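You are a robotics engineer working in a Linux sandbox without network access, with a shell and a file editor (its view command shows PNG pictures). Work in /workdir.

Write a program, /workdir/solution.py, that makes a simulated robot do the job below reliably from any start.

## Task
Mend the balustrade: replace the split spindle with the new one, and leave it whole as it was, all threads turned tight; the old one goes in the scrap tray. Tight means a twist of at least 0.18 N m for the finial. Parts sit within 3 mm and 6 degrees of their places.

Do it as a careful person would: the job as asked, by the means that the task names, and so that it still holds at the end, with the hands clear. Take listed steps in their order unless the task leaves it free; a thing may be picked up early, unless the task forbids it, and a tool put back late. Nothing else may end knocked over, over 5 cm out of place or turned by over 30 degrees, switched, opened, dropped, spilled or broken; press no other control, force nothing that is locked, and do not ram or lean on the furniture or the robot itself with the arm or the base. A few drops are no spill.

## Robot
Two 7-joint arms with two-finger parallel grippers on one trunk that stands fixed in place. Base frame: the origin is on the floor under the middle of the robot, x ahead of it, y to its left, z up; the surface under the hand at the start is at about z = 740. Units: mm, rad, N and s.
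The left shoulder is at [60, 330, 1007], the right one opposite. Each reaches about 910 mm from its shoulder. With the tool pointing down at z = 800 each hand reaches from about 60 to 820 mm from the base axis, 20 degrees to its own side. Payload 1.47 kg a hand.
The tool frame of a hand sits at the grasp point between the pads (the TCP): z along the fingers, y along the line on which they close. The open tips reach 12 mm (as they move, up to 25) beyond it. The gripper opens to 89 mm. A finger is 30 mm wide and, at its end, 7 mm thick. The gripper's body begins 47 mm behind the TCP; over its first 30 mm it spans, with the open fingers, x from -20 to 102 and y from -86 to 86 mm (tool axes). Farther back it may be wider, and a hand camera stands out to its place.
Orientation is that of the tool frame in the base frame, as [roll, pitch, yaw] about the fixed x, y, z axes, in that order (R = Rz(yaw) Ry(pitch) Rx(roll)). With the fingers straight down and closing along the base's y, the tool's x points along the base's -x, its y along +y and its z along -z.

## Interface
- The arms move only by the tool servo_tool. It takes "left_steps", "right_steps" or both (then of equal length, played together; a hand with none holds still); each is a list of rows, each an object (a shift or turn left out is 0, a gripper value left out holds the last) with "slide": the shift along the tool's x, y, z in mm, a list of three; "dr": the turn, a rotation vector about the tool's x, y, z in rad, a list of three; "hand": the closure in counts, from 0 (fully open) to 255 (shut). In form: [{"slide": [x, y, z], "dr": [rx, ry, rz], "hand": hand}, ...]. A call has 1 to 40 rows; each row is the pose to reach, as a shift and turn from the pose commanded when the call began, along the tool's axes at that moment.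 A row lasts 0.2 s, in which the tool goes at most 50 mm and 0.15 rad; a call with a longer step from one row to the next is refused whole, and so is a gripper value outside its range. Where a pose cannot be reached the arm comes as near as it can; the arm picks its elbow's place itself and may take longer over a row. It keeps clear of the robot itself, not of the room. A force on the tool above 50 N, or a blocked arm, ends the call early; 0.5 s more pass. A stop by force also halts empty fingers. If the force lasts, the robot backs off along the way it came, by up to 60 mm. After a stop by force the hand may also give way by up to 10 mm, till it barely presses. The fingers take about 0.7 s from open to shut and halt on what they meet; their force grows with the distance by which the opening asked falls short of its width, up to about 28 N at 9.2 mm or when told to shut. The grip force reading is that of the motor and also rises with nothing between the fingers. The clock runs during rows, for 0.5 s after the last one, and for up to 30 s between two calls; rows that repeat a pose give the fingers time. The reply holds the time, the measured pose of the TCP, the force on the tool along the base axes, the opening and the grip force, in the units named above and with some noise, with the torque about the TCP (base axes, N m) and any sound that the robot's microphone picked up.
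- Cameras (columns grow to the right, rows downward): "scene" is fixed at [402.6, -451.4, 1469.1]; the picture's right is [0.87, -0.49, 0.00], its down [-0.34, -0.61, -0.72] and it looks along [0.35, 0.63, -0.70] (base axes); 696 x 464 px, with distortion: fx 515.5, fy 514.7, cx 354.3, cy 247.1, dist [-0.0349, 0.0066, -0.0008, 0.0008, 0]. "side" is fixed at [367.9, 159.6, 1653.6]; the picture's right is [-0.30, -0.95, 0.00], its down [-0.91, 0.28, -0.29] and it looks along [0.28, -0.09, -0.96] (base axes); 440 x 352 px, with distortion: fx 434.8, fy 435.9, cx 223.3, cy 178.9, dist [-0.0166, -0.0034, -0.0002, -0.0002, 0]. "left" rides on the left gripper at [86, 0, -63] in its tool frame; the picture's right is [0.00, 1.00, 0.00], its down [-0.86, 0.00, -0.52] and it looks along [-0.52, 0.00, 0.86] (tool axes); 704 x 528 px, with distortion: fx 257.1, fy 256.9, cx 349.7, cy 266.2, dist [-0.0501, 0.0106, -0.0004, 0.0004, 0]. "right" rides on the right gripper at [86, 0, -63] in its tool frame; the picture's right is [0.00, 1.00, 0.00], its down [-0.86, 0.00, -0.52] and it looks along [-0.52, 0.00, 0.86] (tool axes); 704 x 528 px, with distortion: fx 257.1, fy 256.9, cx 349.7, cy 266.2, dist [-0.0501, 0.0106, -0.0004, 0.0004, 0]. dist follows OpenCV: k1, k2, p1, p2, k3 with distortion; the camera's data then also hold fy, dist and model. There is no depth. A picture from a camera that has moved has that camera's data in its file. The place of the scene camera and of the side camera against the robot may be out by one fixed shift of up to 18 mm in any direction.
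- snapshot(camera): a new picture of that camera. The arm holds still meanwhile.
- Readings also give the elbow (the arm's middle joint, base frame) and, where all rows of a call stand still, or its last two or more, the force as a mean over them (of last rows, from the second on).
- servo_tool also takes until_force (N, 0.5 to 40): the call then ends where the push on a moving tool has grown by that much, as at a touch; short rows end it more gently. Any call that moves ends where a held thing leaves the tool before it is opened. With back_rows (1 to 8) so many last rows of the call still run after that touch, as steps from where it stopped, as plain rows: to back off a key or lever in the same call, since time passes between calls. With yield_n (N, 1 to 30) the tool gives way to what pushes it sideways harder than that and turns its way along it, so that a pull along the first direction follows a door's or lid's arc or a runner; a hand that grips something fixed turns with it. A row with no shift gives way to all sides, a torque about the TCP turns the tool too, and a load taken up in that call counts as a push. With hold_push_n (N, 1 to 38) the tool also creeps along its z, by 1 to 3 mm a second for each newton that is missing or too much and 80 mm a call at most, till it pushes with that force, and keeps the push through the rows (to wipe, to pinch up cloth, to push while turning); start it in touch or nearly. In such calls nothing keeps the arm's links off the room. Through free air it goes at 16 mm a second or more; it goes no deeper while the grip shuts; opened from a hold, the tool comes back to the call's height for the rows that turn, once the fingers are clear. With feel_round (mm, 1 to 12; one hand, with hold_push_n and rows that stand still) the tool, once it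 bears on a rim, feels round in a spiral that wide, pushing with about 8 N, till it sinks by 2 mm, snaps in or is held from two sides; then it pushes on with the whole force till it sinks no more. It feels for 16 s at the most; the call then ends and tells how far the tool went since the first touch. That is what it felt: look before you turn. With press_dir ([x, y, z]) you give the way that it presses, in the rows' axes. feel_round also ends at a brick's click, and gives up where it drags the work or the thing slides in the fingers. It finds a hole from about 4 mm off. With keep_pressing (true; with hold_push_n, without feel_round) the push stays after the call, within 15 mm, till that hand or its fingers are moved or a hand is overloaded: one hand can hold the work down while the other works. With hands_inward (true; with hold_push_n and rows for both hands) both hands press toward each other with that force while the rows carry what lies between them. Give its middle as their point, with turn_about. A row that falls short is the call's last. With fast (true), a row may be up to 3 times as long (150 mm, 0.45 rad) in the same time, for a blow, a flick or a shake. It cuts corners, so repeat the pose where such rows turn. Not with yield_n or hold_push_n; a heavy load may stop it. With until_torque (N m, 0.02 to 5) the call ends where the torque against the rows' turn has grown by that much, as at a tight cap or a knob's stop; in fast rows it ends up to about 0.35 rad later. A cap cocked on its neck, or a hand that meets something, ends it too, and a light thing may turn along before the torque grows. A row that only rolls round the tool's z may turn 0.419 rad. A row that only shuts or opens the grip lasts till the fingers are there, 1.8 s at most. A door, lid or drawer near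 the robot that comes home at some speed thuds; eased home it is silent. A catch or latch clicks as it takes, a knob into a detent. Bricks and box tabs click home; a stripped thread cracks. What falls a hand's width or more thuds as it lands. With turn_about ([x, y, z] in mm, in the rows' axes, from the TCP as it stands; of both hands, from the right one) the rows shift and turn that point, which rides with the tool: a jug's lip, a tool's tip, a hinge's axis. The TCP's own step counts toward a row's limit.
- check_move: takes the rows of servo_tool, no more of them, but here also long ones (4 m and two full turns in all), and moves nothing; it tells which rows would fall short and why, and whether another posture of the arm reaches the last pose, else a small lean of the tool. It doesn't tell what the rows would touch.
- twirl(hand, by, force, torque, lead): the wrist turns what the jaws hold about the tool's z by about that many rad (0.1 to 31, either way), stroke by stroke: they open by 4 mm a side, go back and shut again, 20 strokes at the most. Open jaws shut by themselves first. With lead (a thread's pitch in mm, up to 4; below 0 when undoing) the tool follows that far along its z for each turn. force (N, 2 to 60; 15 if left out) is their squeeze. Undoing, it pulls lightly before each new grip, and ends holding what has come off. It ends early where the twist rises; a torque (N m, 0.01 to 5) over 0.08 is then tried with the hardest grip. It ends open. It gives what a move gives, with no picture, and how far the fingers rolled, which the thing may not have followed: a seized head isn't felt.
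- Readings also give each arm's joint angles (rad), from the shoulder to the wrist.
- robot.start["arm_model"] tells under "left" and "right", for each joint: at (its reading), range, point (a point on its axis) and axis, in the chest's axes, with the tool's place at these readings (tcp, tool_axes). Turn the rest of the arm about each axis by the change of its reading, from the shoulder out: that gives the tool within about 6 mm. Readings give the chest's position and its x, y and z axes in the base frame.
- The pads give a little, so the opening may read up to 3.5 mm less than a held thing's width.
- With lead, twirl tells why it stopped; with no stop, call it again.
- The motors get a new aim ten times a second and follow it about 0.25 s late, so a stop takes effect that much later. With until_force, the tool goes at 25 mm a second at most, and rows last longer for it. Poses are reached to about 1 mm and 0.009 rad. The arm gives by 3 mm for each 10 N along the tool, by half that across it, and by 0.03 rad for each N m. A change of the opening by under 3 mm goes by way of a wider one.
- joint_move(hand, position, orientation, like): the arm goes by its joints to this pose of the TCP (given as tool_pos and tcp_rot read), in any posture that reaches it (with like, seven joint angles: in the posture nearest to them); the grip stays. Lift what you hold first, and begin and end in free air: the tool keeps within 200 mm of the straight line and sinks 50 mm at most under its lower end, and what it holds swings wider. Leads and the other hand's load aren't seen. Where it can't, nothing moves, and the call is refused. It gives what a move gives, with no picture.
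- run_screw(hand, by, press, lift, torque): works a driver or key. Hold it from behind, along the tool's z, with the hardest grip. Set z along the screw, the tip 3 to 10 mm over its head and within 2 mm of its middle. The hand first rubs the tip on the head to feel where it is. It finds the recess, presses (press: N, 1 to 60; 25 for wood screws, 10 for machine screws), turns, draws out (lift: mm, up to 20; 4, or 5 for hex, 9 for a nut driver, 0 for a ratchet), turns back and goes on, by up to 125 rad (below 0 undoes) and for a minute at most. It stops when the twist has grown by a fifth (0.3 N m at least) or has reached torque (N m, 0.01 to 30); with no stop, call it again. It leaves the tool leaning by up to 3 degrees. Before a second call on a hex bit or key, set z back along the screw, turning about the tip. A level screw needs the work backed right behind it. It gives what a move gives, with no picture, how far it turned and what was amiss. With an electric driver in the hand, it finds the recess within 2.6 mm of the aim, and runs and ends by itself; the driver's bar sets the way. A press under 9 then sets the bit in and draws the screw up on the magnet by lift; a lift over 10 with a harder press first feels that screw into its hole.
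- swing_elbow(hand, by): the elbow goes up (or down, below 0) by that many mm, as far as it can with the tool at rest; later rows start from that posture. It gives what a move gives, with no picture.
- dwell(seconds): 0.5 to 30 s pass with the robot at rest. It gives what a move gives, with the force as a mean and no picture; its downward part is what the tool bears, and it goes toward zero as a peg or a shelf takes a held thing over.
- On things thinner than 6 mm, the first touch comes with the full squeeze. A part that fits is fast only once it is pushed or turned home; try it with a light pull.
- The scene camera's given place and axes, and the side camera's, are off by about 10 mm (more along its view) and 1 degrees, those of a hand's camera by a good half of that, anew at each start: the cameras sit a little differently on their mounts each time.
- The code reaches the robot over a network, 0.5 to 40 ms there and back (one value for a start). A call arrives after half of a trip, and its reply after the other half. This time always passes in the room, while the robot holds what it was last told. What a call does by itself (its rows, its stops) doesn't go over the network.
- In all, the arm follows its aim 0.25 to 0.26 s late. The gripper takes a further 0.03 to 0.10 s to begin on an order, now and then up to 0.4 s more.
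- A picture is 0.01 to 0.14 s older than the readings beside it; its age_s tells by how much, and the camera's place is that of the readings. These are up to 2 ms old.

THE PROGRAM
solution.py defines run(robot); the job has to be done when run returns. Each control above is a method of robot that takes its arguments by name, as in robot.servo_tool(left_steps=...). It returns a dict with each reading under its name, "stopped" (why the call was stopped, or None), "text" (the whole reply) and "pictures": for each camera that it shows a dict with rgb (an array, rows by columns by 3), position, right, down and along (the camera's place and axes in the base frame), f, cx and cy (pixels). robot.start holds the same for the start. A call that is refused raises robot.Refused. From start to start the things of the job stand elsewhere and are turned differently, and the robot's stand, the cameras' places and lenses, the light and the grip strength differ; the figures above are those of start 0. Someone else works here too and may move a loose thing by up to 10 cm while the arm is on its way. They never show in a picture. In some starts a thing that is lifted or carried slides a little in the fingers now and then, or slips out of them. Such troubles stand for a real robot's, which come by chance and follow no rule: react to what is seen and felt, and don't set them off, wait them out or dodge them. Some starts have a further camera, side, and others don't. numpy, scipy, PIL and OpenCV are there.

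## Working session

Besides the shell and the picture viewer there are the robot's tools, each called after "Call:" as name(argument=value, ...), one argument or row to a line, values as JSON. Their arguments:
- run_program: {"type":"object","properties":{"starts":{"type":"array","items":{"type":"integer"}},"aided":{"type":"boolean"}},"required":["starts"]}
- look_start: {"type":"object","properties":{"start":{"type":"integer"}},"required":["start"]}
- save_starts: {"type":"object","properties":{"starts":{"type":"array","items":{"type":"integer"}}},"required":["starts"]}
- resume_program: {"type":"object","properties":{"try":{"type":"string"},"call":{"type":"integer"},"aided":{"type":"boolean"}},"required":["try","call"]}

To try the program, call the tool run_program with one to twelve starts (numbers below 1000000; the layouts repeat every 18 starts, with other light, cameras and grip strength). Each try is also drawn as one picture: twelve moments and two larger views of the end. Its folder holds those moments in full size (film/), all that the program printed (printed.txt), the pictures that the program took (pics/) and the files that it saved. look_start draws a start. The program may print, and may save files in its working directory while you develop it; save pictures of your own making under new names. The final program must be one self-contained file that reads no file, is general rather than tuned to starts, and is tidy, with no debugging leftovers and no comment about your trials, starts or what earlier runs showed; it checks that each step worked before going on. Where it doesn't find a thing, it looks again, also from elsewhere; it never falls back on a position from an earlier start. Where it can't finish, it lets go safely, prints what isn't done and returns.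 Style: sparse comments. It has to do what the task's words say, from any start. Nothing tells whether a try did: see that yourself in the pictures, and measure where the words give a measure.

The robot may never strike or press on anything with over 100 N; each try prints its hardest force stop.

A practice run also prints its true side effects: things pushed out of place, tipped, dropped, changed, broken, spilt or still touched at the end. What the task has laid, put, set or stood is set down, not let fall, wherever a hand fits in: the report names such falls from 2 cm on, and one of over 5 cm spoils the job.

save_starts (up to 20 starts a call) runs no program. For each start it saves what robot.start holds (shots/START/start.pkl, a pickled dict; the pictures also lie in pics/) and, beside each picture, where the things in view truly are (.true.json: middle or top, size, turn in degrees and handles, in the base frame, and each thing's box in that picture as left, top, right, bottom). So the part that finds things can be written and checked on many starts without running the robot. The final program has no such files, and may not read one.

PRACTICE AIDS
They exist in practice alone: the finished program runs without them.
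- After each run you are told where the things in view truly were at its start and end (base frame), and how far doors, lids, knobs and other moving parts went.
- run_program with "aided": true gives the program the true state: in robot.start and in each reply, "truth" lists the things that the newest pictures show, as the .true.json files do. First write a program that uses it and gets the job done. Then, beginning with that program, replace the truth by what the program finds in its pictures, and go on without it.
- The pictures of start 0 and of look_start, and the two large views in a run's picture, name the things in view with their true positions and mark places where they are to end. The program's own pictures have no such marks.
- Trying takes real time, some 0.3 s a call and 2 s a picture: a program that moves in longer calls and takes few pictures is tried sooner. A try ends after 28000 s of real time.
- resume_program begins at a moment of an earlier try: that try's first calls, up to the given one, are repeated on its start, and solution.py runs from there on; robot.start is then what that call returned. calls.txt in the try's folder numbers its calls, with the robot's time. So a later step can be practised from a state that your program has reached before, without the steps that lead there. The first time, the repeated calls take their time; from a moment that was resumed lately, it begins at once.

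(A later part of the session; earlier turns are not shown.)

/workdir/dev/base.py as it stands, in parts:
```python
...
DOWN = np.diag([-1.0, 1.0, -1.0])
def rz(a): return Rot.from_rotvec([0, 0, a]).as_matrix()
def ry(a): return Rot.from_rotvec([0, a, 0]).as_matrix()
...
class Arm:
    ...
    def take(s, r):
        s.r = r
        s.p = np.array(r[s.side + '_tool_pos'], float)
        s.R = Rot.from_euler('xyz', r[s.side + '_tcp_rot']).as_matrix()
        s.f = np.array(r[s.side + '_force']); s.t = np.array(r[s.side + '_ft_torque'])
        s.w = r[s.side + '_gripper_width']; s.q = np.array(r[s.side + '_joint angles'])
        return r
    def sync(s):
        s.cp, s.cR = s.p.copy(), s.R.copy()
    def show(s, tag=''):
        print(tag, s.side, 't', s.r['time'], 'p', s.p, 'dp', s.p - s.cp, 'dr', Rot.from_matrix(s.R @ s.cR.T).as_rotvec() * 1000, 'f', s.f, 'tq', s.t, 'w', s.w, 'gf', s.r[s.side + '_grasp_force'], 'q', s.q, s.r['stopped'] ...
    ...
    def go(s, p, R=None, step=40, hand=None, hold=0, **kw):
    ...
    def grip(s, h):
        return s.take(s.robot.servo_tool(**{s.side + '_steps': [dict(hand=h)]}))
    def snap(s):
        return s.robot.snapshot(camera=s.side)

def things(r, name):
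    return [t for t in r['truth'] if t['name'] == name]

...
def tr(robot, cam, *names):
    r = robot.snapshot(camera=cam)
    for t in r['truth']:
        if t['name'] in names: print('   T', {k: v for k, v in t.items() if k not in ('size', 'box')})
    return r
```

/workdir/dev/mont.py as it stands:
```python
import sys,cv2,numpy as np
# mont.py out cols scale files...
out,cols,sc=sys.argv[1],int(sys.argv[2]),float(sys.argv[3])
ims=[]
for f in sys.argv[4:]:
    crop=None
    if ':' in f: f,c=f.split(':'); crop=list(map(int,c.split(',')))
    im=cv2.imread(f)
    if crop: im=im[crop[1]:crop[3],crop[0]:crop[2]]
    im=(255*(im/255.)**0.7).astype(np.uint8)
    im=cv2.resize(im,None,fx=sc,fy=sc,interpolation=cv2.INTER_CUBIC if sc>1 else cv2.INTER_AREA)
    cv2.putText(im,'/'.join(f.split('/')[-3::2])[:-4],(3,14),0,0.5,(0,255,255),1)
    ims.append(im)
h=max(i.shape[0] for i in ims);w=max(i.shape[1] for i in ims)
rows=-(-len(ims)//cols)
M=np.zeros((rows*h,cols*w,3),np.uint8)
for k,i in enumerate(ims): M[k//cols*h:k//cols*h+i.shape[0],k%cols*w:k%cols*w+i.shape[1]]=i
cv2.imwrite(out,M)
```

```bash
cd /workdir; ls $(ls -d runs/* | tail -1)/pics/*.png
```

```text
runs/004_start0/pics/053_right.png
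runs/004_start0/pics/056_right.png
runs/004_start0/pics/058_right.png
runs/004_start0/pics/062_left.png
runs/004_start0/pics/063_scene.png
```

```bash
cd /workdir; head -7 runs/004_start0/printed.txt; ls runs/004_start0/film; P=runs/004_start0/pics; python3 dev/mont.py v/a.png 2 1 $P/056_right.png $P/058_right.png  shots/13/pics/000_scene.png shots/14/pics/000_scene.png shots/7/pics/000_scene.png shots/15/pics/000_scene.png
```

```text
twirl right t 205.6 p [609.5 -73.9 889.2] dp [-0.5  0.7  2.4] dr [   6.72   -7.37 -561.89] f [ 0.1 -0.2 -0.6] tq [ 0.01  0.   -0.02] w 39.9 gf 0.0 q [ 0.21  0.54  0.29  1.55 -0.19  1.07 -1.06] None ['fingers rolled: -12.008', 'strokes: 5']
   T {'name': 'finial', 'centre': [610.0, 255.0, 875.0], 'yaw': -90.0, 'tilt': 0, 'foot_top_z': [855.0, 896.0]}
   T {'name': 'finial', 'centre': [610.0, -75.0, 881.0], 'yaw': 1.0, 'tilt': 0, 'foot_top_z': [860.0, 901.0]}
twirl right t 226.8 p [610.4 -75.2 896.1] dp [ 0.9 -1.3  6.9] dr [ -13.39    9.94 1925.01] f [ 0.8 -0.5 -0.4] tq [-0.02 -0.02  0.02] w 27.0 gf 28.1 q [-0.06  0.61  0.65  1.54 -0.4   1.12 -2.86] it has come off its thread and is still held ['fingers rolled: -5.061', 'strokes: 3', 'stopped: it has come off its thread and is still held']
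   T {'name': 'finial', 'centre': [610.0, 255.0, 875.0], 'yaw': -90.0, 'tilt': 0, 'foot_top_z': [855.0, 896.0]}
   T {'name': 'finial', 'centre': [611.0, -75.0, 887.0], 'yaw': -69.0, 'tilt': 0, 'foot_top_z': [866.0, 907.0]}
 right t 227.7 p [610.9 -73.7 925.7] dp [ 0.5  1.5 -0.4] dr [ 0.77 -1.85 -0.  ] f [ 0.  -0.5 -0.3] tq [ 0.01  0.   -0.01] w 27.0 gf 27.7 q [-0.06  0.58  0.66  1.49 -0.38  1.19 -2.88] None []
00_0s.png
01_6s.png
02_18s.png
03_23s.png
04_28s.png
05_33s.png
06_52s.png
07_85s.png
08_145s.png
09_206s.png
10_235s.png
11_235s.png
```

View /workdir/runs/004_start0/film.png

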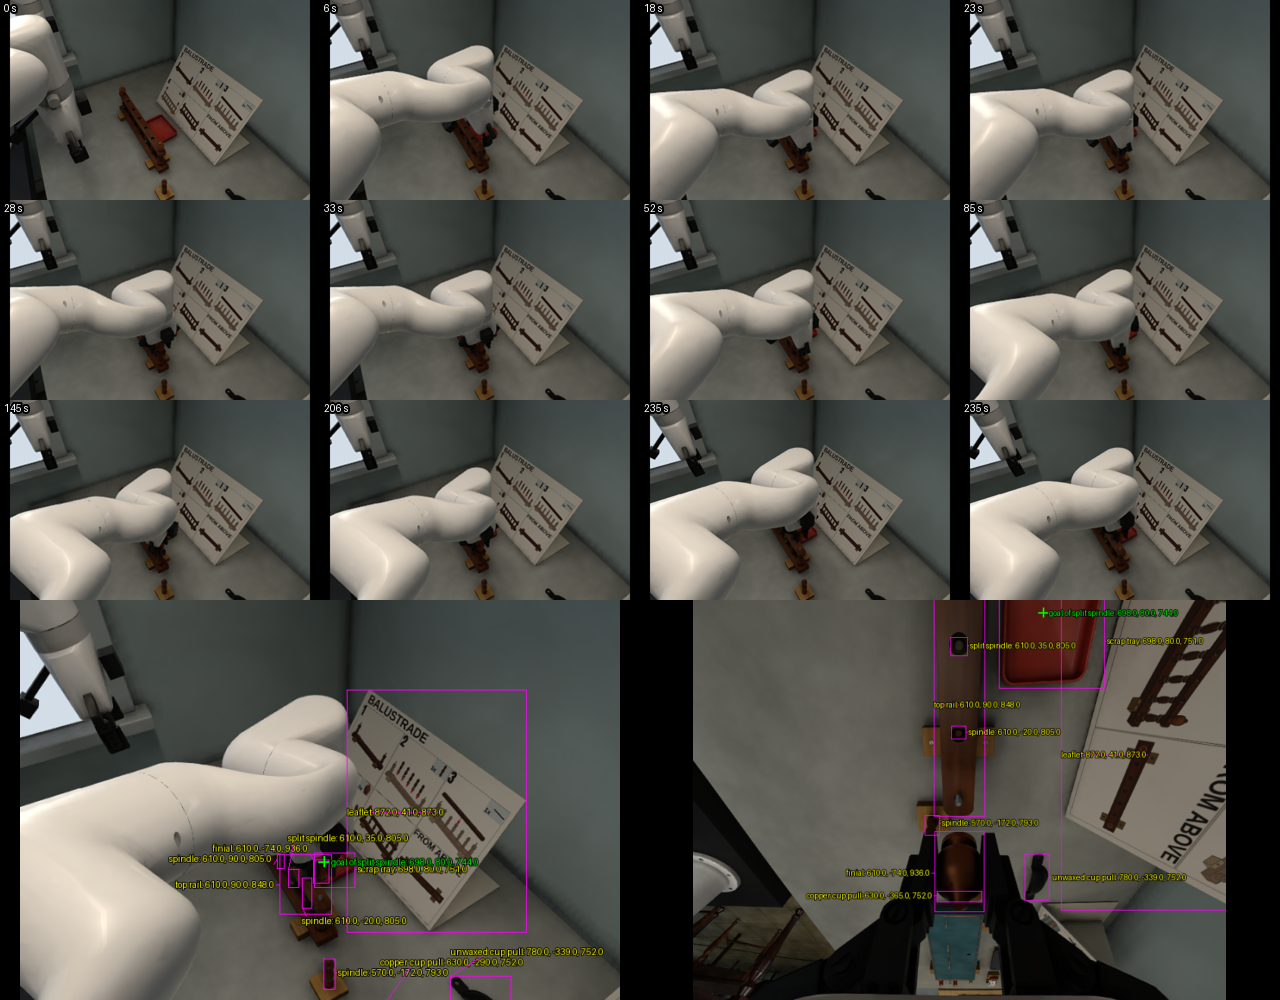

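View /workdir/v/a.png

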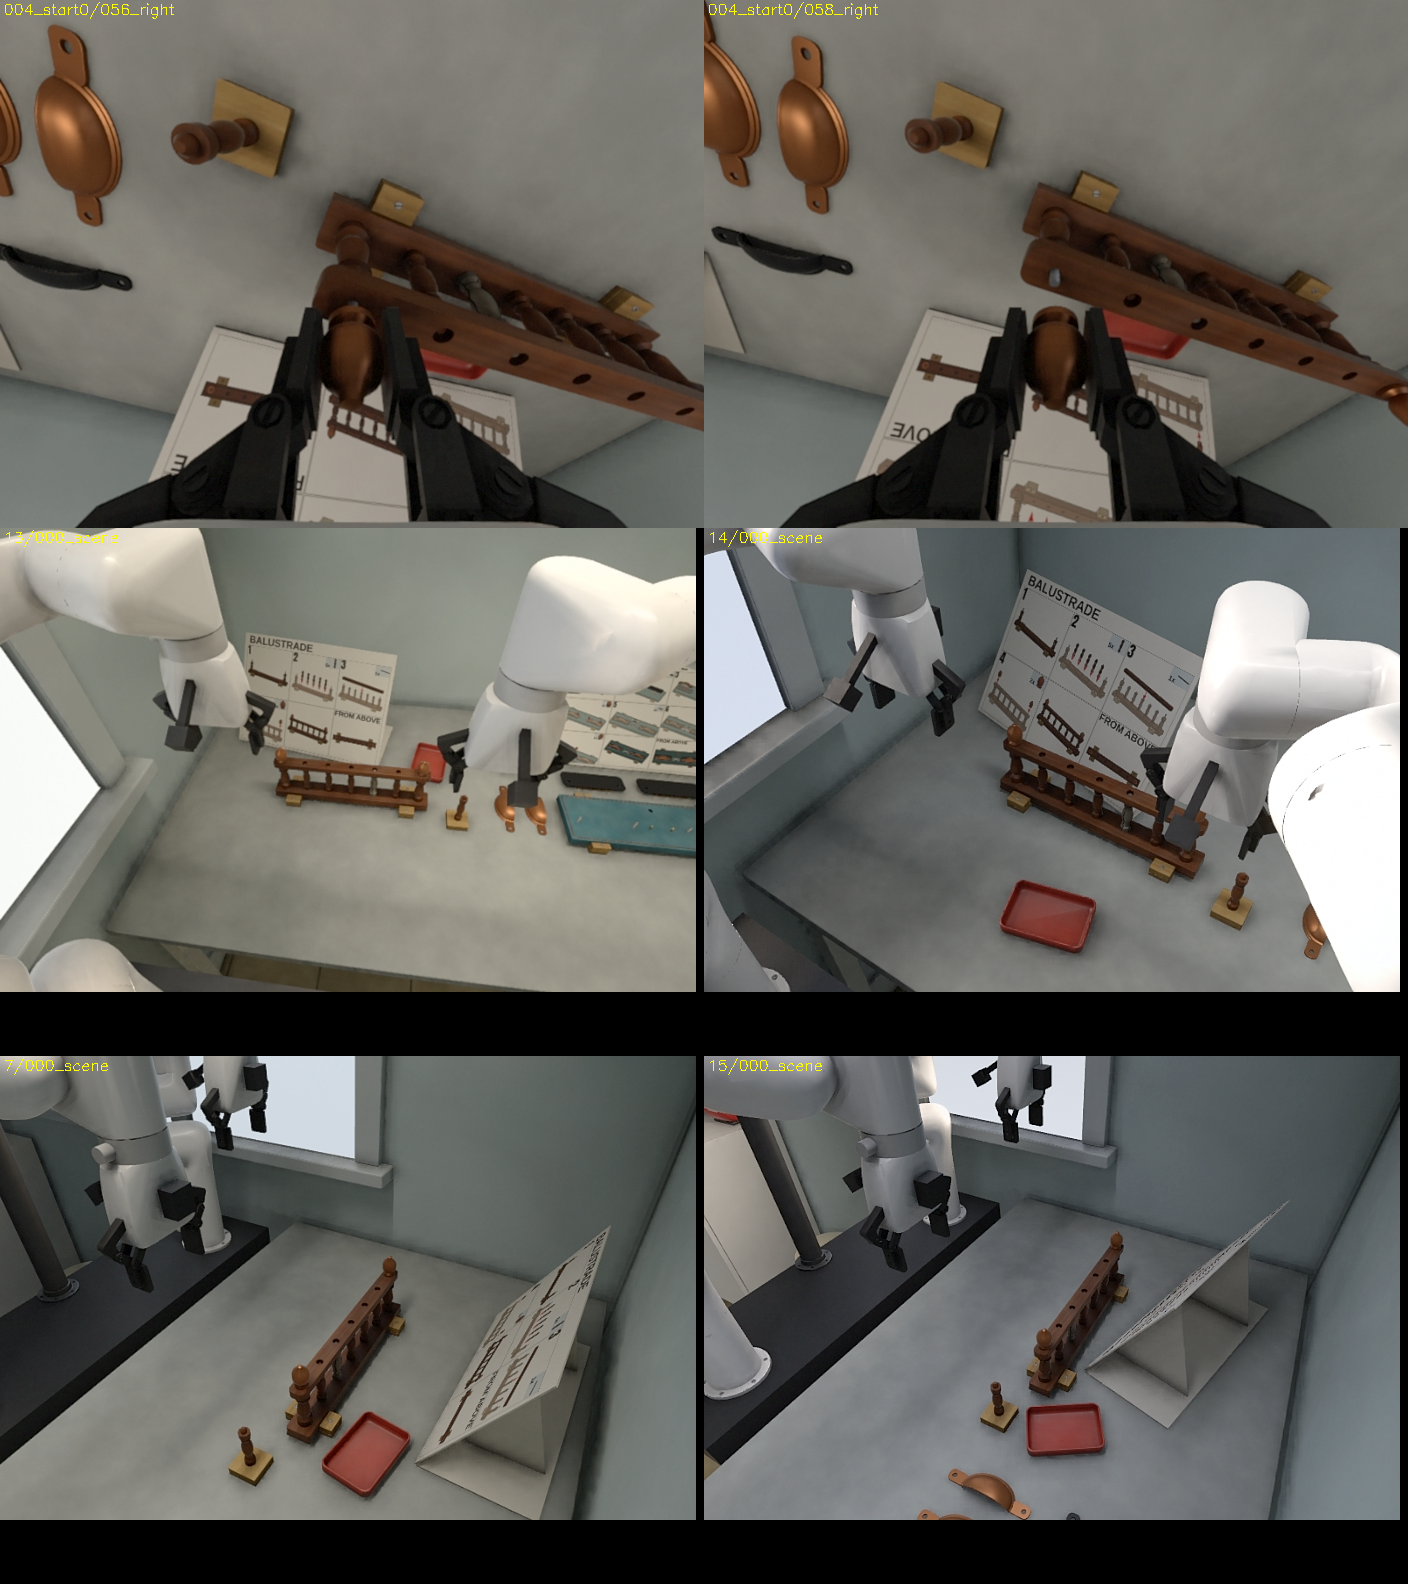

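```bash
cd /workdir; cat > dev/e4.py <<'E'
def run(robot):
    L, R = Arm(robot, 'left'), Arm(robot, 'right')
    r = L.take(robot.swing_elbow(hand='left', by=100)); L.show('swing'); print(r['left_elbow'])
    Q = rz(1.0) @ DOWN
    r = L.go([610, 255, 950], Q); L.show(); print(r['left_elbow'])
    r = L.take(robot.swing_elbow(hand='left', by=100)); L.show('swing'); print(r['left_elbow'])
    for ax in range(3):
        p0 = L.cp.copy(); out = []
        for k in (1, 1, 1, 1, 1, 1, 0, -1, -1, -1, -1, -1, -1, 0):
            t = L.r['time']
            L.go(L.cp + 0.5 * k * np.eye(3)[ax]); out.append('%.1f:%s/%.1f' % ((L.cp - p0)[ax], np.round(L.p - L.cp, 1), L.r['time'] - t))
        print(ax, ' '.join(out))
    L.go([610, 255, 883], hand=120); L.show()
    L.grip(255); L.show()
    def roll(a, dz=0, **kw):
        n = math.ceil(abs(a) / 0.41)
        rows = [dict(slide=[0, 0, dz * i / n], dr=[0, 0, a * i / n]) for i in range(1, n + 1)]
        r = L.take(robot.servo_tool(left_steps=rows, **kw))
        L.cp = L.cp + L.cR[:, 2] * dz; L.cR = L.cR @ rz(a)
        if r['stopped']: print(r['stopped']); L.sync()
        print('roll', a, r['time'], L.p, L.p - L.cp, L.f, L.t, L.q[6], r['left_elbow'], L.w)
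    for k in range(14):
        roll(-3.0, -0.48)
        z = L.p[2]
        L.go(L.cp + [0, 0, 3]); print('   pull', L.p[2] - z, L.f)
        if L.p[2] - z > 1.5: break
        L.go(L.cp - [0, 0, 3])
        L.grip(150)
        roll(3.0)
        L.grip(255)
    tr(robot, 'left', 'finial')
    L.go(L.cp + [0, 0, 30]); tr(robot, 'left', 'finial')
E
cat dev/base.py dev/e4.py > solution.py
```

```text
(no output)
```

Call:
run_program(
  starts=[0],
  aided=true,
)

```text
start 0: the program ran to its end; ended at 141 s after 130 calls; force stops 0; side effects: gal finial0 is still touched; picture: runs/005_start0/film.png
truly, at the start (base frame, mm): spindle middle [610.0, 200.0, 805.0], turned -90.0 degrees; spindle middle [610.0, 145.0, 805.0], turned -90.0 degrees; spindle middle [610.0, 90.0, 805.0], turned -90.0 degrees; spindle middle [570.0, -172.0, 793.0], turned -90.0 degrees; spindle middle [610.0, -20.0, 805.0], turned -90.0 degrees; top rail middle [610.0, 90.0, 848.0], turned -90.0 degrees; finial middle [610.0, 255.0, 875.0], turned -90.0 degrees; finial middle [610.0, -75.0, 875.0], turned -90.0 degrees; split spindle middle [610.0, 35.0, 805.0], turned -90.0 degrees; scrap tray top [698.0, 80.0, 744.0], turned 4.0 degrees
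truly, at the end (base frame, mm): spindle middle [610.0, 200.0, 805.0], turned -90.0 degrees; spindle middle [610.0, 145.0, 805.0], turned -90.0 degrees; spindle middle [610.0, 90.0, 805.0], turned -90.0 degrees; spindle middle [570.0, -172.0, 793.0], turned -90.0 degrees; spindle middle [610.0, -20.0, 805.0], turned -90.0 degrees; top rail middle [610.0, 90.0, 848.0], turned -90.0 degrees; finial middle [610.0, 255.0, 914.0], turned 156.0 degrees; finial middle [610.0, -75.0, 875.0], turned -90.0 degrees; split spindle middle [610.0, 35.0, 805.0], turned -90.0 degrees; scrap tray top [698.0, 80.0, 744.0], turned 4.0 degrees; scrap tray middle [698.0, 80.0, 751.0], turned 4.0 degrees; leaflet middle [872.0, 41.0, 873.0], turned -87.0 degrees
[0.04 0.03 0.04] 0.794 [206.0, 250.9, 1256.7] 26.3
   pull 0.0 [ 3.6  0.1 -2.4]
roll 3.0 89.4 [608.7 255.3 886.1] [-1.3   0.3  -0.26] [-0.9  0.3  1. ] [-0.02 -0.01 -0.01] -2.047 [208.9, 297.1, 1264.9] 37.1
roll -3.0 92.4 [610.4 255.7 887.1] [0.4  0.7  0.26] [2.9 0.5 0.1] [ 0.    0.09 -0.03] 0.803 [203.6, 251.3, 1255.4] 26.8
   pull 0.0 [ 2.7 -0.4 -4.6]
roll 3.0 96.9 [611.  254.1 887. ] [ 1.   -0.9   0.16] [ 0.4 -0.2 -0.3] [-0.02 -0.03  0.  ] -2.051 [209.5, 295.3, 1261.6] 36.1
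roll -3.0 100.0 [609.7 255.  886.8] [-0.3   0.   -0.52] [-0.1  0.2 -2.4] [ 0.03 -0.05 -0.06] 0.801 [204.1, 257.6, 1253.3] 26.3
   pull 0.0 [ 1.7  0.1 -7.6]
roll 3.0 105.1 [610.5 253.9 887.6] [ 0.5  -1.1   0.28] [-0.5  0.  -0.2] [-0.04  0.05  0.01] -2.047 [213.0, 297.4, 1259.5] 36.9
roll -3.0 108.1 [610.1 255.8 888. ] [0.1 0.8 0.2] [ 1.5  1.9 -0.6] [-0.02  0.01  0.04] 0.819 [204.9, 258.9, 1256.0] 26.5
   pull 0.0 [ 4.8  0.7 -6.2]
roll 3.0 113.0 [608.6 254.4 888.5] [-1.4 -0.6  0.7] [-0.1  0.3 -0.3] [-0.01  0.   -0.04] -2.046 [209.0, 298.7, 1263.8] 37.4
roll -3.0 116.1 [610.1 255.4 889.2] [0.1  0.4  0.92] [-0.1  2.1  0.4] [-0.05 -0.01 -0.03] 0.827 [205.4, 259.9, 1257.0] 26.8
   pull 0.0 [-0.3  2.3 -2.6]
roll 3.0 121.2 [611.2 255.  889.4] [1.2  0.   1.12] [1.  0.3 0.2] [0.02 0.01 0.01] -2.037 [210.6, 302.1, 1259.4] 36.0
roll -3.0 124.2 [609.6 254.9 889.9] [-0.4  -0.1   1.14] [-4.6  1.4  2.2] [-0.01  0.   -0.04] 0.836 [202.8, 263.7, 1259.4] 26.5
   pull 0.0 [ 1.3  0.8 -3.9]
roll 3.0 128.7 [610.6 255.4 889.1] [0.6  0.4  0.34] [0.3 0.2 0.4] [-0.01  0.    0.01] -2.033 [211.3, 302.9, 1263.0] 36.9
roll -3.0 132.0 [610.  254.7 889.5] [ 0.   -0.3   0.26] [-2.2  0.5  1.8] [ 0.    0.02 -0.02] 0.829 [204.1, 260.2, 1260.8] 26.8
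   pull 0.8999999999999773 [-2.6  0.1 -1.1]
roll 3.0 136.4 [609.9 254.2 889.4] [-0.1  -0.8   0.16] [-0.6 -0.2  0.1] [ 0.   -0.01  0.02] -2.037 [209.7, 300.1, 1263.7] 36.2
roll -3.0 139.7 [609.9 254.6 890.2] [-0.1  -0.4   0.48] [0.  1.1 0.3] [-0.01 -0.01  0.02] 0.833 [205.2, 262.1, 1259.0] 26.3
   pull 2.2999999999999545 [ 0.  -0.4  0.2]
   T {'name': 'finial', 'centre': [610.0, 255.0, 884.0], 'yaw': 156.0, 'tilt': 0, 'foot_top_z': [864.0, 905.0]}
   T {'name': 'finial', 'centre': [610.0, -75.0, 875.0], 'yaw': -90.0, 'tilt': 0, 'foot_top_z': [855.0, 896.0]}
   T {'name': 'finial', 'centre': [610.0, 255.0, 914.0], 'yaw': 156.0, 'tilt': 0, 'foot_top_z': [893.0, 934.0]}
   T {'name': 'finial', 'centre': [610.0, -75.0, 875.0], 'yaw': -90.0, 'tilt': 0, 'foot_top_z': [855.0, 896.0]}
```

```bash
cd /workdir; cat $(ls -d runs/* | tail -1)/printed.txt | head -16
```

```text
swing left t 1.1 p [ 389.4  250.3 1109.1] dp [ 0.  -0.1 -0.2] dr [0. 0. 0.] f [-0.2 -0.3 -0.6] tq [-0.01  0.    0.  ] w 88.8 gf 0.0 q [ 0.42 -0.46 -0.14  2.07 -0.06  1.53 -2.84] None ['left hand out of reach, approached as far as the arm can: row 1']
[-14.7, 373.3, 1291.5]
 left t 3.4 p [610.8 253.9 949.3] dp [ 0.8 -1.1 -0.7] dr [-2.54 -0.26  3.59] f [-0.6  0.9 -0.9] tq [ 0.02  0.   -0.03] w 88.8 gf 0.1 q [ 0.3   0.3  -0.19  1.71  0.07  1.13 -2.05] None []
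[194.6, 296.9, 1265.9]
swing left t 4.2 p [610.4 253.8 949.8] dp [ 0.4 -1.2 -0.2] dr [-3.62 -1.95  1.6 ] f [0.1 0.1 0.1] tq [ 0.01 -0.01 -0.02] w 88.8 gf 0.1 q [ 0.3   0.3  -0.19  1.71  0.07  1.13 -2.05] None ['left hand out of reach, approached as far as the arm can: row 1']
[192.9, 299.8, 1272.1]
0 0.5:[ 0.6 -0.4 -0.2]/0.8 1.0:[ 0.1 -0.4 -0.3]/0.7 1.5:[ 0.6 -1.  -0.2]/0.7 2.0:[ 0.1 -0.9 -0.2]/0.7 2.5:[ 0.1 -0.1  0. ]/0.9 3.0:[-0.4  0.  -0.1]/0.7 3.0:[-0.4  0.   0. ]/0.7 2.5:[-0.2 -0.1 -1.2]/0.8 2.0:[-0.6  0.4 -0.1]/0.7 1.5:[-0.5 -0.6 -0.2]/0.7 1.0:[-1.  -0.1 -0.2]/0.7 0.5:[-0.4 -0.1 -0.1]/0.8 0.0:[-1.5 -0.5 -0.3]/0.7 0.0:[-1.4 -0.4 -0.2]/0.7
1 0.5:[-1.4 -0.9 -0.2]/0.7 1.0:[-0.9 -0.4 -0.1]/0.8 1.5:[-0.3  0.   0.9]/0.7 2.0:[-0.5 -0.5 -0.3]/0.7 2.5:[ 0.3 -0.2 -0.4]/0.7 3.0:[ 0.3 -0.8 -0.5]/0.8 3.0:[ 0.3 -0.8 -0.4]/0.7 2.5:[ 0.3 -0.3 -0.4]/0.7 2.0:[ 0.3  0.2 -0.4]/0.7 1.5:[-0.3  0.  -0.2]/0.8 1.0:[ 0.7 -0.3 -0.2]/0.7 0.5:[-0.1 -0.6 -0.4]/0.7 0.0:[-0.1 -0.1 -0.3]/0.7 0.0:[-0.1 -0.1 -0.3]/0.8
2 0.5:[0.  0.1 0.5]/0.7 1.0:[ 0.   0.1 -0.1]/0.7 1.5:[-0.1  0.1  0.3]/0.7 2.0:[-0.1  0.1 -0.3]/0.8 2.5:[-0.1  0.1 -0.8]/0.7 3.0:[-0.1  0.1  0. ]/0.7 3.0:[-0.1  0.1 -0.1]/0.7 2.5:[-0.1  0.1  0.4]/0.7 2.0:[-0.1  0.1  0.9]/0.8 1.5:[-0.1  0.1  0.2]/0.7 1.0:[-0.1  0.1  0.8]/0.7 0.5:[-0.5  0.8 -0.1]/0.8 0.0:[-0.5  0.6  0.7]/0.7 0.0:[-0.5  0.6  0.7]/0.7
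 left t 35.7 p [608.6 253.5 884. ] dp [-1.4 -1.5  1. ] dr [-3.62 -1.95  1.6 ] f [-0.1  0.7  0.1] tq [ 0.    0.   -0.02] w 46.9 gf 0.1 q [ 0.29  0.36 -0.17  1.82  0.08  0.96 -2.05] None []
 left t 36.9 p [608.8 253.5 883.8] dp [-1.2 -1.5  0.8] dr [-3.62 -1.95  1.6 ] f [ 0.8 -0.2 -0.2] tq [-0.02  0.    0.06] w 26.5 gf 28.0 q [ 0.29  0.36 -0.17  1.82  0.08  0.96 -2.05] None []
roll -3.0 39.0 [611.1 256.6 884.4] [1.1  1.6  0.92] [3.5 1.1 1. ] [-0.06  0.08 -0.01] 0.787 [206.3, 248.8, 1255.1] 26.5
   pull 0.0 [ 5.   1.7 -4.5]
roll 3.0 43.5 [609.6 255.4 883.7] [-0.4   0.4   0.22] [-0.2  0.2  0.1] [ 0.01 -0.01  0.02] -2.056 [208.9, 293.6, 1262.4] 36.7
roll -3.0 46.5 [609.7 254.9 884.4] [-0.3  -0.1   0.44] [-0.9  0.2  1.2] [-0.01  0.04 -0.02] 0.791 [205.8, 249.4, 1253.8] 26.8
   pull 0.0 [ 0.6 -0.2 -4.1]
```

```bash
cd /workdir; cat > dev/e5.py <<'E'
import pickle
def run(robot):
    L, R = Arm(robot, 'left'), Arm(robot, 'right')
    C = np.array(things(robot.start, 'top rail')[0]['centre']); C[2] = 0
    log = []
    def shot(a):
        r = a.snap(); log.append(dict(side=a.side, p=a.p, R=a.R, w=a.w, q=a.q, pic=r['pictures'][a.side], truth=r['truth']))
    def clip(a, p):
        s = np.array([60, 330 if a.side == 'left' else -330, 0]); d = (p - s) * [1, 1, 0]
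        m = math.sqrt(635 ** 2 - (p[2] - 760) ** 2) + 76
        n = np.linalg.norm(d)
        return p - d / n * max(0, n - m)
    L.take(robot.swing_elbow(hand='left', by=100))
    R.go(clip(R, C + [-50, -55, 1000]), DOWN); shot(R)
    R.go(C + [-70, -30, 900], ry(-0.6) @ DOWN); shot(R)
    R.go(clip(R, C + [-70, -100, 1000]), DOWN)
    R.go(clip(R, C + [0, -135, 980]), rz(-1.57) @ DOWN); shot(R)
    R.go(clip(R, C + [0, -165, 980]), rz(-3.0) @ DOWN); shot(R)
    R.go([420, -200, 1000], rz(-0.8) @ DOWN); shot(R)
    L.go(C + [-30, 135, 1000], rz(0.4) @ DOWN); shot(L); L.show(L.r['left_elbow'])
    L.go(C + [0, 40, 1000], rz(1.57) @ DOWN); shot(L); L.show(L.r['left_elbow'])
    L.go(C + [0, 135, 980], rz(3.0) @ DOWN); shot(L); L.show(L.r['left_elbow'])
    th = {}
    for l in log:
        for t in l['truth']:
            if t['name'] in ('leaflet',): th[tuple(t['centre'])] = (t['size'], t['yaw'])
    print(th)
    pickle.dump(log, open('views.pkl', 'wb'))
E
cat dev/base.py dev/e5.py > solution.py
```

```text
(no output)
```

Call:
run_program(
  starts=[1,3,15,9],
  aided=true,
)

```text
start 1: the program ran to its end; ended at 25 s after 18 calls; force stops 0; side effects: none; picture: runs/006_start1/film.png
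truly, at the start (base frame, mm): spindle middle [660.0, 200.0, 805.0], turned -90.0 degrees; spindle middle [660.0, 145.0, 805.0], turned -90.0 degrees; spindle middle [660.0, 90.0, 805.0], turned -90.0 degrees; spindle middle [620.0, -172.0, 793.0], turned -90.0 degrees; spindle middle [660.0, -20.0, 805.0], turned -90.0 degrees; top rail middle [660.0, 90.0, 848.0], turned -90.0 degrees; finial middle [660.0, 255.0, 875.0], turned -90.0 degrees; finial middle [660.0, -75.0, 875.0], turned -90.0 degrees; split spindle middle [660.0, 35.0, 805.0], turned -90.0 degrees; scrap tray top [828.0, -165.0, 744.0], turned -153.0 degrees
truly, at the end (base frame, mm): spindle middle [660.0, 200.0, 805.0], turned -90.0 degrees; spindle middle [660.0, 145.0, 805.0], turned -90.0 degrees; spindle middle [660.0, 90.0, 805.0], turned -90.0 degrees; spindle middle [620.0, -172.0, 793.0], turned -90.0 degrees; spindle middle [660.0, -20.0, 805.0], turned -90.0 degrees; top rail middle [660.0, 90.0, 848.0], turned -90.0 degrees; finial middle [660.0, 255.0, 875.0], turned -90.0 degrees; finial middle [660.0, -75.0, 875.0], turned -90.0 degrees; split spindle middle [660.0, 35.0, 805.0], turned -90.0 degrees; scrap tray top [828.0, -165.0, 744.0], turned -153.0 degrees; leaflet middle [910.0, 180.0, 873.0], turned -75.0 degrees; copper cup pull middle [680.0, -290.0, 752.0], turned 0.0 degrees; copper cup pull middle [680.0, -365.0, 752.0], turned 0.0 degrees
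[205.6, 279.0, 1259.1] left t 18.8 p [ 630.7  224.2 1002.4] dp [ 0.7 -0.8  2.4] dr [ 0.79 -2.92 -3.41] f [ 0.1  1.  -0.1] tq [ 0.02  0.02 -0.01] w 88.9 gf 0.0 q [ 0.43  0.38 -0.31  1.47  0.12  1.31 -2.63] None []
[244.6, 231.5, 1214.5] left t 21.1 p [ 660.   129.2 1000.3] dp [ 0.  -0.8  0.3] dr [3.  1.6 5.6] f [ 0.1 -0.3 -0.1] tq [-0.03  0.02  0.01] w 88.9 gf 0.0 q [ 0.59  0.63 -0.44  1.12  0.25  1.45 -1.37] None []
[233.5, 236.4, 1228.0] left t 24.7 p [660.1 223.8 980.5] dp [ 0.1 -1.2  0.5] dr [-3.27  2.49 -3.4 ] f [ 0.5 -0.7 -0.7] tq [-0.02 -0.02  0.  ] w 88.9 gf 0.1 q [ 0.67  0.58 -0.71  1.34  0.38  1.36 -0.18] None []
{(910.0, 180.0, 873.0): ([420.0, 193.0, 265.0], -75.0)}

start 3: the program ran to its end; ended at 21 s after 18 calls; force stops 0; side effects: none; picture: runs/006_start3/film.png
truly, at the start (base frame, mm): spindle middle [660.0, 300.0, 805.0], turned -90.0 degrees; spindle middle [660.0, 245.0, 805.0], turned -90.0 degrees; spindle middle [660.0, 190.0, 805.0], turned -90.0 degrees; spindle middle [620.0, -72.0, 793.0], turned -90.0 degrees; spindle middle [660.0, 80.0, 805.0], turned -90.0 degrees; top rail middle [660.0, 190.0, 848.0], turned -90.0 degrees; finial middle [660.0, 355.0, 875.0], turned -90.0 degrees; finial middle [660.0, 25.0, 875.0], turned -90.0 degrees; split spindle middle [660.0, 135.0, 805.0], turned -90.0 degrees; scrap tray top [790.0, -69.0, 744.0], turned -30.0 degrees
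truly, at the end (base frame, mm): spindle middle [660.0, 300.0, 805.0], turned -90.0 degrees; spindle middle [660.0, 245.0, 805.0], turned -90.0 degrees; spindle middle [660.0, 190.0, 805.0], turned -90.0 degrees; spindle middle [620.0, -72.0, 793.0], turned -90.0 degrees; spindle middle [660.0, 80.0, 805.0], turned -90.0 degrees; top rail middle [660.0, 190.0, 848.0], turned -90.0 degrees; finial middle [660.0, 355.0, 875.0], turned -90.0 degrees; finial middle [660.0, 25.0, 875.0], turned -90.0 degrees; split spindle middle [660.0, 135.0, 805.0], turned -90.0 degrees; scrap tray top [790.0, -69.0, 744.0], turned -30.0 degrees; leaflet middle [911.0, 277.0, 873.0], turned -101.0 degrees; copper cup pull middle [680.0, -190.0, 752.0], turned 0.0 degrees; copper cup pull middle [680.0, -265.0, 752.0], turned 0.0 degrees
[232.6, 183.1, 1201.5] left t 19.0 p [ 631.1  325.8 1000.8] dp [1.1 0.8 0.8] dr [-2.53 -3.24 -0.41] f [-0.2  0.3  0.3] tq [-0.01  0.03  0.01] w 88.8 gf 0.1 q [-2.2  -0.84  1.68  1.47  0.83  1.56  3.06] None []
[285.7, 149.3, 1084.0] left t 19.9 p [ 634.3  314.1 1000.2] dp [-25.7  84.1   0.2] dr [    8.31     2.07 -1011.38] f [ 0.4 -0.2 -0.5] tq [-0.02  0.01  0.  ] w 88.8 gf 0.1 q [-2.31 -1.39  1.11  1.4   1.45  2.04  3.06] None ['left hand out of reach, approached as far as the arm can: row 2 (row 2: joint 7 at its end (1 is at the shoulder); short by 8.0 mm and 0.105 rad)']
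[298.8, 156.7, 1057.9] left t 21.4 p [634.  311.7 998.2] dp [-26.  -13.3  18.2] dr [   -0.16     0.75 -2443.41] f [-0.1  0.  -0.5] tq [0.03 0.01 0.  ] w 88.8 gf 0.0 q [-2.36 -1.49  1.    1.4   1.58  2.15  3.06] None ['left hand out of reach, approached as far as the arm can: row 1 (row 1: joint 7 at its end (1 is at the shoulder); short by 9.0 mm and 0.122 rad)']
{(911.0, 277.0, 873.0): ([420.0, 193.0, 265.0], -101.0)}

start 15: the program ran to its end; ended at 22 s after 18 calls; force stops 0; side effects: none; picture: runs/006_start15/film.png
truly, at the start (base frame, mm): spindle middle [610.0, 200.0, 805.0], turned -90.0 degrees; spindle middle [610.0, 145.0, 805.0], turned -90.0 degrees; spindle middle [610.0, 90.0, 805.0], turned -90.0 degrees; spindle middle [570.0, -172.0, 793.0], turned -90.0 degrees; spindle middle [610.0, -20.0, 805.0], turned -90.0 degrees; top rail middle [610.0, 90.0, 848.0], turned -90.0 degrees; finial middle [610.0, 255.0, 875.0], turned -90.0 degrees; finial middle [610.0, -75.0, 875.0], turned -90.0 degrees; split spindle middle [610.0, 35.0, 805.0], turned -90.0 degrees; scrap tray top [686.0, -148.0, 744.0], turned -59.0 degrees; copper cup pull middle [630.0, -290.0, 752.0], turned 0.0 degrees; scrap tray middle [686.0, -148.0, 751.0], turned -59.0 degrees; copper cup pull middle [630.0, -365.0, 752.0], turned 0.0 degrees
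truly, at the end (base frame, mm): spindle middle [610.0, 200.0, 805.0], turned -90.0 degrees; spindle middle [610.0, 145.0, 805.0], turned -90.0 degrees; spindle middle [610.0, 90.0, 805.0], turned -90.0 degrees; spindle middle [570.0, -172.0, 793.0], turned -90.0 degrees; spindle middle [610.0, -20.0, 805.0], turned -90.0 degrees; top rail middle [610.0, 90.0, 848.0], turned -90.0 degrees; finial middle [610.0, 255.0, 875.0], turned -90.0 degrees; finial middle [610.0, -75.0, 875.0], turned -90.0 degrees; split spindle middle [610.0, 35.0, 805.0], turned -90.0 degrees; scrap tray top [686.0, -148.0, 744.0], turned -59.0 degrees; leaflet middle [808.0, 170.0, 873.0], turned -105.0 degrees; copper cup pull middle [630.0, -290.0, 752.0], turned 0.0 degrees; copper cup pull middle [630.0, -365.0, 752.0], turned 0.0 degrees; scrap tray middle [686.0, -148.0, 751.0], turned -59.0 degrees
[160.1, 306.1, 1286.6] left t 17.2 p [578.2 226.5 999.6] dp [-1.8  1.5 -0.4] dr [2.53 3.24 1.59] f [ 0.   0.2 -0.5] tq [-0.03 -0.03  0.02] w 88.7 gf 0.0 q [ 0.26  0.18 -0.07  1.72  0.01  1.24 -2.55] None []
[208.2, 269.2, 1257.1] left t 19.5 p [609.3 129.2 998.9] dp [-0.7 -0.8 -1.1] dr [2.   5.59 0.6 ] f [ 0.2 -0.6 -0.3] tq [-0.02  0.03 -0.03] w 88.7 gf 0.3 q [ 0.43  0.39 -0.11  1.44  0.04  1.32 -1.25] None []
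[190.0, 285.2, 1272.7] left t 22.2 p [609.4 224.6 979.2] dp [-0.6 -0.4 -0.8] dr [ 0.87  1.9  -1.41] f [0.9 0.7 0.3] tq [ 0.01 -0.02 -0.01] w 88.7 gf 0.1 q [ 0.45  0.31 -0.31  1.62  0.1   1.22 -0.02] None []
{(808.0, 170.0, 873.0): ([420.0, 193.0, 265.0], -105.0)}

start 9: the program ran to its end; ended at 26 s after 18 calls; force stops 0; side effects: none; picture: runs/006_start9/film.png
truly, at the start (base frame, mm): spindle middle [610.0, 200.0, 805.0], turned -90.0 degrees; spindle middle [610.0, 145.0, 805.0], turned -90.0 degrees; spindle middle [610.0, 90.0, 805.0], turned -90.0 degrees; spindle middle [570.0, -172.0, 793.0], turned -90.0 degrees; spindle middle [610.0, -20.0, 805.0], turned -90.0 degrees; top rail middle [610.0, 90.0, 848.0], turned -90.0 degrees; finial middle [610.0, 255.0, 875.0], turned -90.0 degrees; finial middle [610.0, -75.0, 875.0], turned -90.0 degrees; split spindle middle [610.0, 35.0, 805.0], turned -90.0 degrees; scrap tray top [420.0, -14.0, 744.0], turned 29.0 degrees; scrap tray middle [420.0, -14.0, 751.0], turned 29.0 degrees
truly, at the end (base frame, mm): spindle middle [610.0, 200.0, 805.0], turned -90.0 degrees; spindle middle [610.0, 145.0, 805.0], turned -90.0 degrees; spindle middle [610.0, 90.0, 805.0], turned -90.0 degrees; spindle middle [570.0, -172.0, 793.0], turned -90.0 degrees; spindle middle [610.0, -20.0, 805.0], turned -90.0 degrees; top rail middle [610.0, 90.0, 848.0], turned -90.0 degrees; finial middle [610.0, 255.0, 875.0], turned -90.0 degrees; finial middle [610.0, -75.0, 875.0], turned -90.0 degrees; split spindle middle [610.0, 35.0, 805.0], turned -90.0 degrees; scrap tray top [420.0, -14.0, 744.0], turned 29.0 degrees; leaflet middle [775.0, 64.0, 873.0], turned -90.0 degrees; scrap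 tray middle [420.0, -14.0, 751.0], turned 29.0 degrees; copper cup pull middle [630.0, -290.0, 752.0], turned 0.0 degrees; copper cup pull middle [630.0, -365.0, 752.0], turned 0.0 degrees
[158.8, 291.3, 1288.8] left t 19.8 p [ 578.2  226.5 1001.9] dp [-1.8  1.5  1.9] dr [-3.45 -3.63  1.59] f [-0.7  0.1 -0.1] tq [ 0.   -0.02  0.02] w 88.8 gf 0.1 q [ 0.54  0.18 -0.38  1.73  0.07  1.24 -2.6 ] None []
[199.5, 244.1, 1253.8] left t 23.0 p [611.  131.  999.2] dp [ 1.   1.  -0.8] dr [-0.   -0.41  0.59] f [ 0.7 -0.1 -0.2] tq [-0.02  0.    0.  ] w 88.8 gf 0.1 q [ 0.7   0.42 -0.46  1.44  0.19  1.33 -1.34] None []
[185.5, 250.4, 1264.9] left t 26.0 p [610.  224.9 978.8] dp [ 0.  -0.1 -1.2] dr [ 3.56 -0.51 -0.41] f [-0.4  0.5  0.6] tq [0.01 0.   0.  ] w 88.8 gf 0.0 q [ 0.78  0.37 -0.71  1.62  0.25  1.24 -0.12] None []
{(775.0, 64.0, 873.0): ([420.0, 193.0, 265.0], -90.0)}
```

```bash
cd /workdir; ls -la --time-style=full-iso runs/*/views.pkl runs/*/solution.py
```

```text
-rw-r--r-- 1 agent agent    3095 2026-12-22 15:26:08.292211772 +0000 runs/002_start0/solution.py
-rw-r--r-- 1 agent agent    3877 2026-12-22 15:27:40.243956241 +0000 runs/003_start0/solution.py
-rw-r--r-- 1 agent agent    3287 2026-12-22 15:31:24.785509156 +0000 runs/004_start0/solution.py
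-rw-r--r-- 1 agent agent    4243 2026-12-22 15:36:59.185470727 +0000 runs/005_start0/solution.py
-rw-r--r-- 1 agent agent    4111 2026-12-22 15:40:19.117144459 +0000 runs/006_start1/solution.py
-rw-r--r-- 1 agent agent 8941875 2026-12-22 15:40:50.031129781 +0000 runs/006_start1/views.pkl
-rw-r--r-- 1 agent agent    4111 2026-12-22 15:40:20.099296272 +0000 runs/006_start15/solution.py
-rw-r--r-- 1 agent agent 8942301 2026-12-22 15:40:50.123044146 +0000 runs/006_start15/views.pkl
-rw-r--r-- 1 agent agent    4111 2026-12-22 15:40:17.893466284 +0000 runs/006_start3/solution.py
-rw-r--r-- 1 agent agent 8941733 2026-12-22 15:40:46.751044004 +0000 runs/006_start3/views.pkl
-rw-r--r-- 1 agent agent    4111 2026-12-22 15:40:18.382787114 +0000 runs/006_start9/solution.py
-rw-r--r-- 1 agent agent 8942301 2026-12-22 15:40:49.559569163 +0000 runs/006_start9/views.pkl
```

Call:
save_starts(
  starts=[18,21,39,1005],
)

```text
shots/18: start.pkl, pics/000_scene.true.json, pics/000_right.true.json, pics/000_left.true.json, pics/000_side.true.json
shots/21: start.pkl, pics/000_scene.true.json, pics/000_right.true.json, pics/000_left.true.json, pics/000_side.true.json
shots/39: start.pkl, pics/000_scene.true.json, pics/000_right.true.json, pics/000_left.true.json, pics/000_side.true.json
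shots/1005: start.pkl, pics/000_scene.true.json, pics/000_right.true.json, pics/000_left.true.json, pics/000_side.true.json
```

```bash
cd /workdir; python3 -c "
import pickle,json,numpy as np
np.set_printoptions(precision=2,suppress=True,linewidth=200)
for s in list(range(18))+[18,21,39,1005]:
    d=pickle.load(open(f'shots/{s}/start.pkl','rb'))
    print(s,np.array(d['left_joint angles']),np.round(d['left_elbow']),np.array(d['right_joint angles']),len(d['pictures']))
    if s>17: print([(t['name'],t.get('centre',t.get('top'))) for t in json.load(open(f'shots/{s}/pics/000_right.true.json'))['things'] if t['name'] in('split spindle','scrap tray','top rail')], [d['pictures']['left'][k] for k in ('f','fy','cx','cy','dist')])
"
```

```text
0 [ 0.75 -0.5  -0.37  2.07 -0.18  1.55 -2.72] [  -0.  408. 1284.] [ 0.83 -0.27 -0.16  2.   -0.04  1.41 -2.46] 4
1 [ 0.54 -0.49 -0.23  2.12 -0.1   1.5  -2.8 ] [ -12.  389. 1289.] [ 0.87 -0.3  -0.21  2.04 -0.06  1.39 -2.46] 4
2 [ 0.68 -0.47 -0.12  2.13 -0.06  1.48 -2.57] [  -6.  390. 1290.] [ 0.79 -0.26 -0.12  1.97 -0.03  1.43 -2.47] 4
3 [-1.45 -0.48  1.06  1.91  0.42  1.49  2.66] [  93.  210. 1278.] [ 0.65 -0.14  0.06  1.93  0.01  1.35 -2.43] 4
4 [ 1.18 -0.66 -0.48  2.12 -0.28  1.62 -2.37] [  25.  470. 1266.] [ 1.26 -0.26 -0.72  2.04 -0.18  1.31 -2.53] 4
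5 [ 0.54 -0.35 -0.17  2.08 -0.06  1.41 -2.75] [  21.  364. 1301.] [ 0.76 -0.25 -0.1   1.84 -0.02  1.55 -2.48] 4
6 [-1.2  -0.55  0.97  2.05  0.45  1.44  2.77] [  52.  195. 1273.] [ 1.69 -0.42 -1.1   1.88 -0.38  1.47 -2.48] 4
7 [ 0.79 -0.56 -0.23  2.12 -0.12  1.57 -2.55] [ -14.  419. 1279.] [ 0.72 -0.14 -0.2   1.93 -0.03  1.34 -2.62] 4
8 [ 0.85 -0.48 -0.46  2.23 -0.21  1.35 -2.66] [  16.  414. 1286.] [ 0.62 -0.12 -0.11  1.96 -0.01  1.3  -2.62] 4
9 [ 0.58 -0.57 -0.29  2.22 -0.16  1.48 -2.79] [ -29.  405. 1279.] [ 0.65 -0.18  0.04  1.8   0.01  1.51 -2.46] 4
10 [ 1.2  -0.63 -0.68  2.14 -0.38  1.52 -2.5 ] [  42.  474. 1267.] [ 0.69 -0.22 -0.02  1.88 -0.    1.48 -2.47] 4
11 [ 0.84 -0.48 -0.45  2.23 -0.21  1.35 -2.66] [  17.  411. 1288.] [ 0.98 -0.35 -0.31  1.97 -0.11  1.51 -2.44] 4
12 [ 0.74 -0.44 -0.36  2.19 -0.15  1.37 -2.7 ] [  12.  398. 1295.] [ 0.72 -0.22 -0.05  1.9  -0.01  1.47 -2.47] 4
13 [ 0.71 -0.49 -0.34  2.06 -0.16  1.55 -2.73] [  -3.  404. 1288.] [ 1.   -0.42 -0.34  2.05 -0.14  1.5  -2.44] 4
14 [ 0.64 -0.48 -0.29  2.15 -0.13  1.46 -2.75] [  -2.  398. 1290.] [ 0.84 -0.16 -0.33  1.99 -0.05  1.31 -2.61] 4
15 [ 0.77 -0.47 -0.38  2.1  -0.17  1.49 -2.7 ] [   8.  408. 1289.] [ 1.33 -0.27 -0.77  1.99 -0.19  1.35 -2.52] 4
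16 [ 0.59 -0.31 -0.18  2.02 -0.06  1.43 -2.72] [  32.  360. 1303.] [ 0.84 -0.28 -0.17  1.95 -0.05  1.47 -2.47] 4
17 [-1.12 -0.79  0.69  2.01  0.48  1.76  2.65] [  13.  154. 1240.] [ 0.98 -0.17 -0.25  1.8  -0.04  1.51 -2.41] 4
18 [ 0.78 -0.52 -0.21  2.   -0.1   1.65 -2.56] [  -2.  410. 1287.] [-0.62 -0.27  0.04  2.06  0.01  1.35  2.55] 4
[('top rail', [610.0, 90.0, 848.0]), ('split spindle', [610.0, 35.0, 805.0]), ('scrap tray', [698.0, 80.0, 744.0])] [257.1, 256.9, 349.7, 266.2, array([-0.05,  0.01, -0.  ,  0.  ,  0.  ])]
21 [ 0.77 -0.65 -0.53  2.21 -0.31  1.52 -2.79] [ -23.  447. 1268.] [ 0.63 -0.17  0.06  1.91  0.01  1.41 -2.45] 4
[('top rail', [660.0, 190.0, 848.0]), ('split spindle', [660.0, 135.0, 805.0]), ('scrap tray', [790.0, -69.0, 744.0])] [257.1, 256.9, 349.7, 266.2, array([-0.05,  0.01, -0.  ,  0.  ,  0.  ])]
39 [ 1.16 -0.66 -0.68  2.24 -0.4   1.45 -2.5 ] [  27.  480. 1263.] [ 0.65 -0.2   0.02  1.89  0.01  1.45 -2.47] 4
[('top rail', [660.0, 190.0, 848.0]), ('split spindle', [660.0, 135.0, 805.0]), ('scrap tray', [790.0, -70.0, 744.0])] [257.1, 256.9, 349.7, 266.2, array([-0.05,  0.01, -0.  ,  0.  ,  0.  ])]
1005 [ 0.53 -0.42 -0.19  2.05 -0.08  1.51 -2.78] [   0.  377. 1296.] [ 0.82 -0.27 -0.15  2.04 -0.04  1.37 -2.46] 4
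[('top rail', [610.0, 90.0, 848.0]), ('split spindle', [610.0, 35.0, 805.0]), ('scrap tray', [686.0, -148.0, 744.0]), ('scrap tray', [686.0, -148.0, 751.0])] [257.1, 256.9, 349.7, 266.2, array([-0.05,  0.01, -0.  ,  0.  ,  0.  ])]
```

```bash
cd /workdir
P=runs/006_start15/pics; python3 dev/mont.py v/a.png 3 0.85 $(ls $P/*.png | grep -v 000_)
```

```text
(no output)
```

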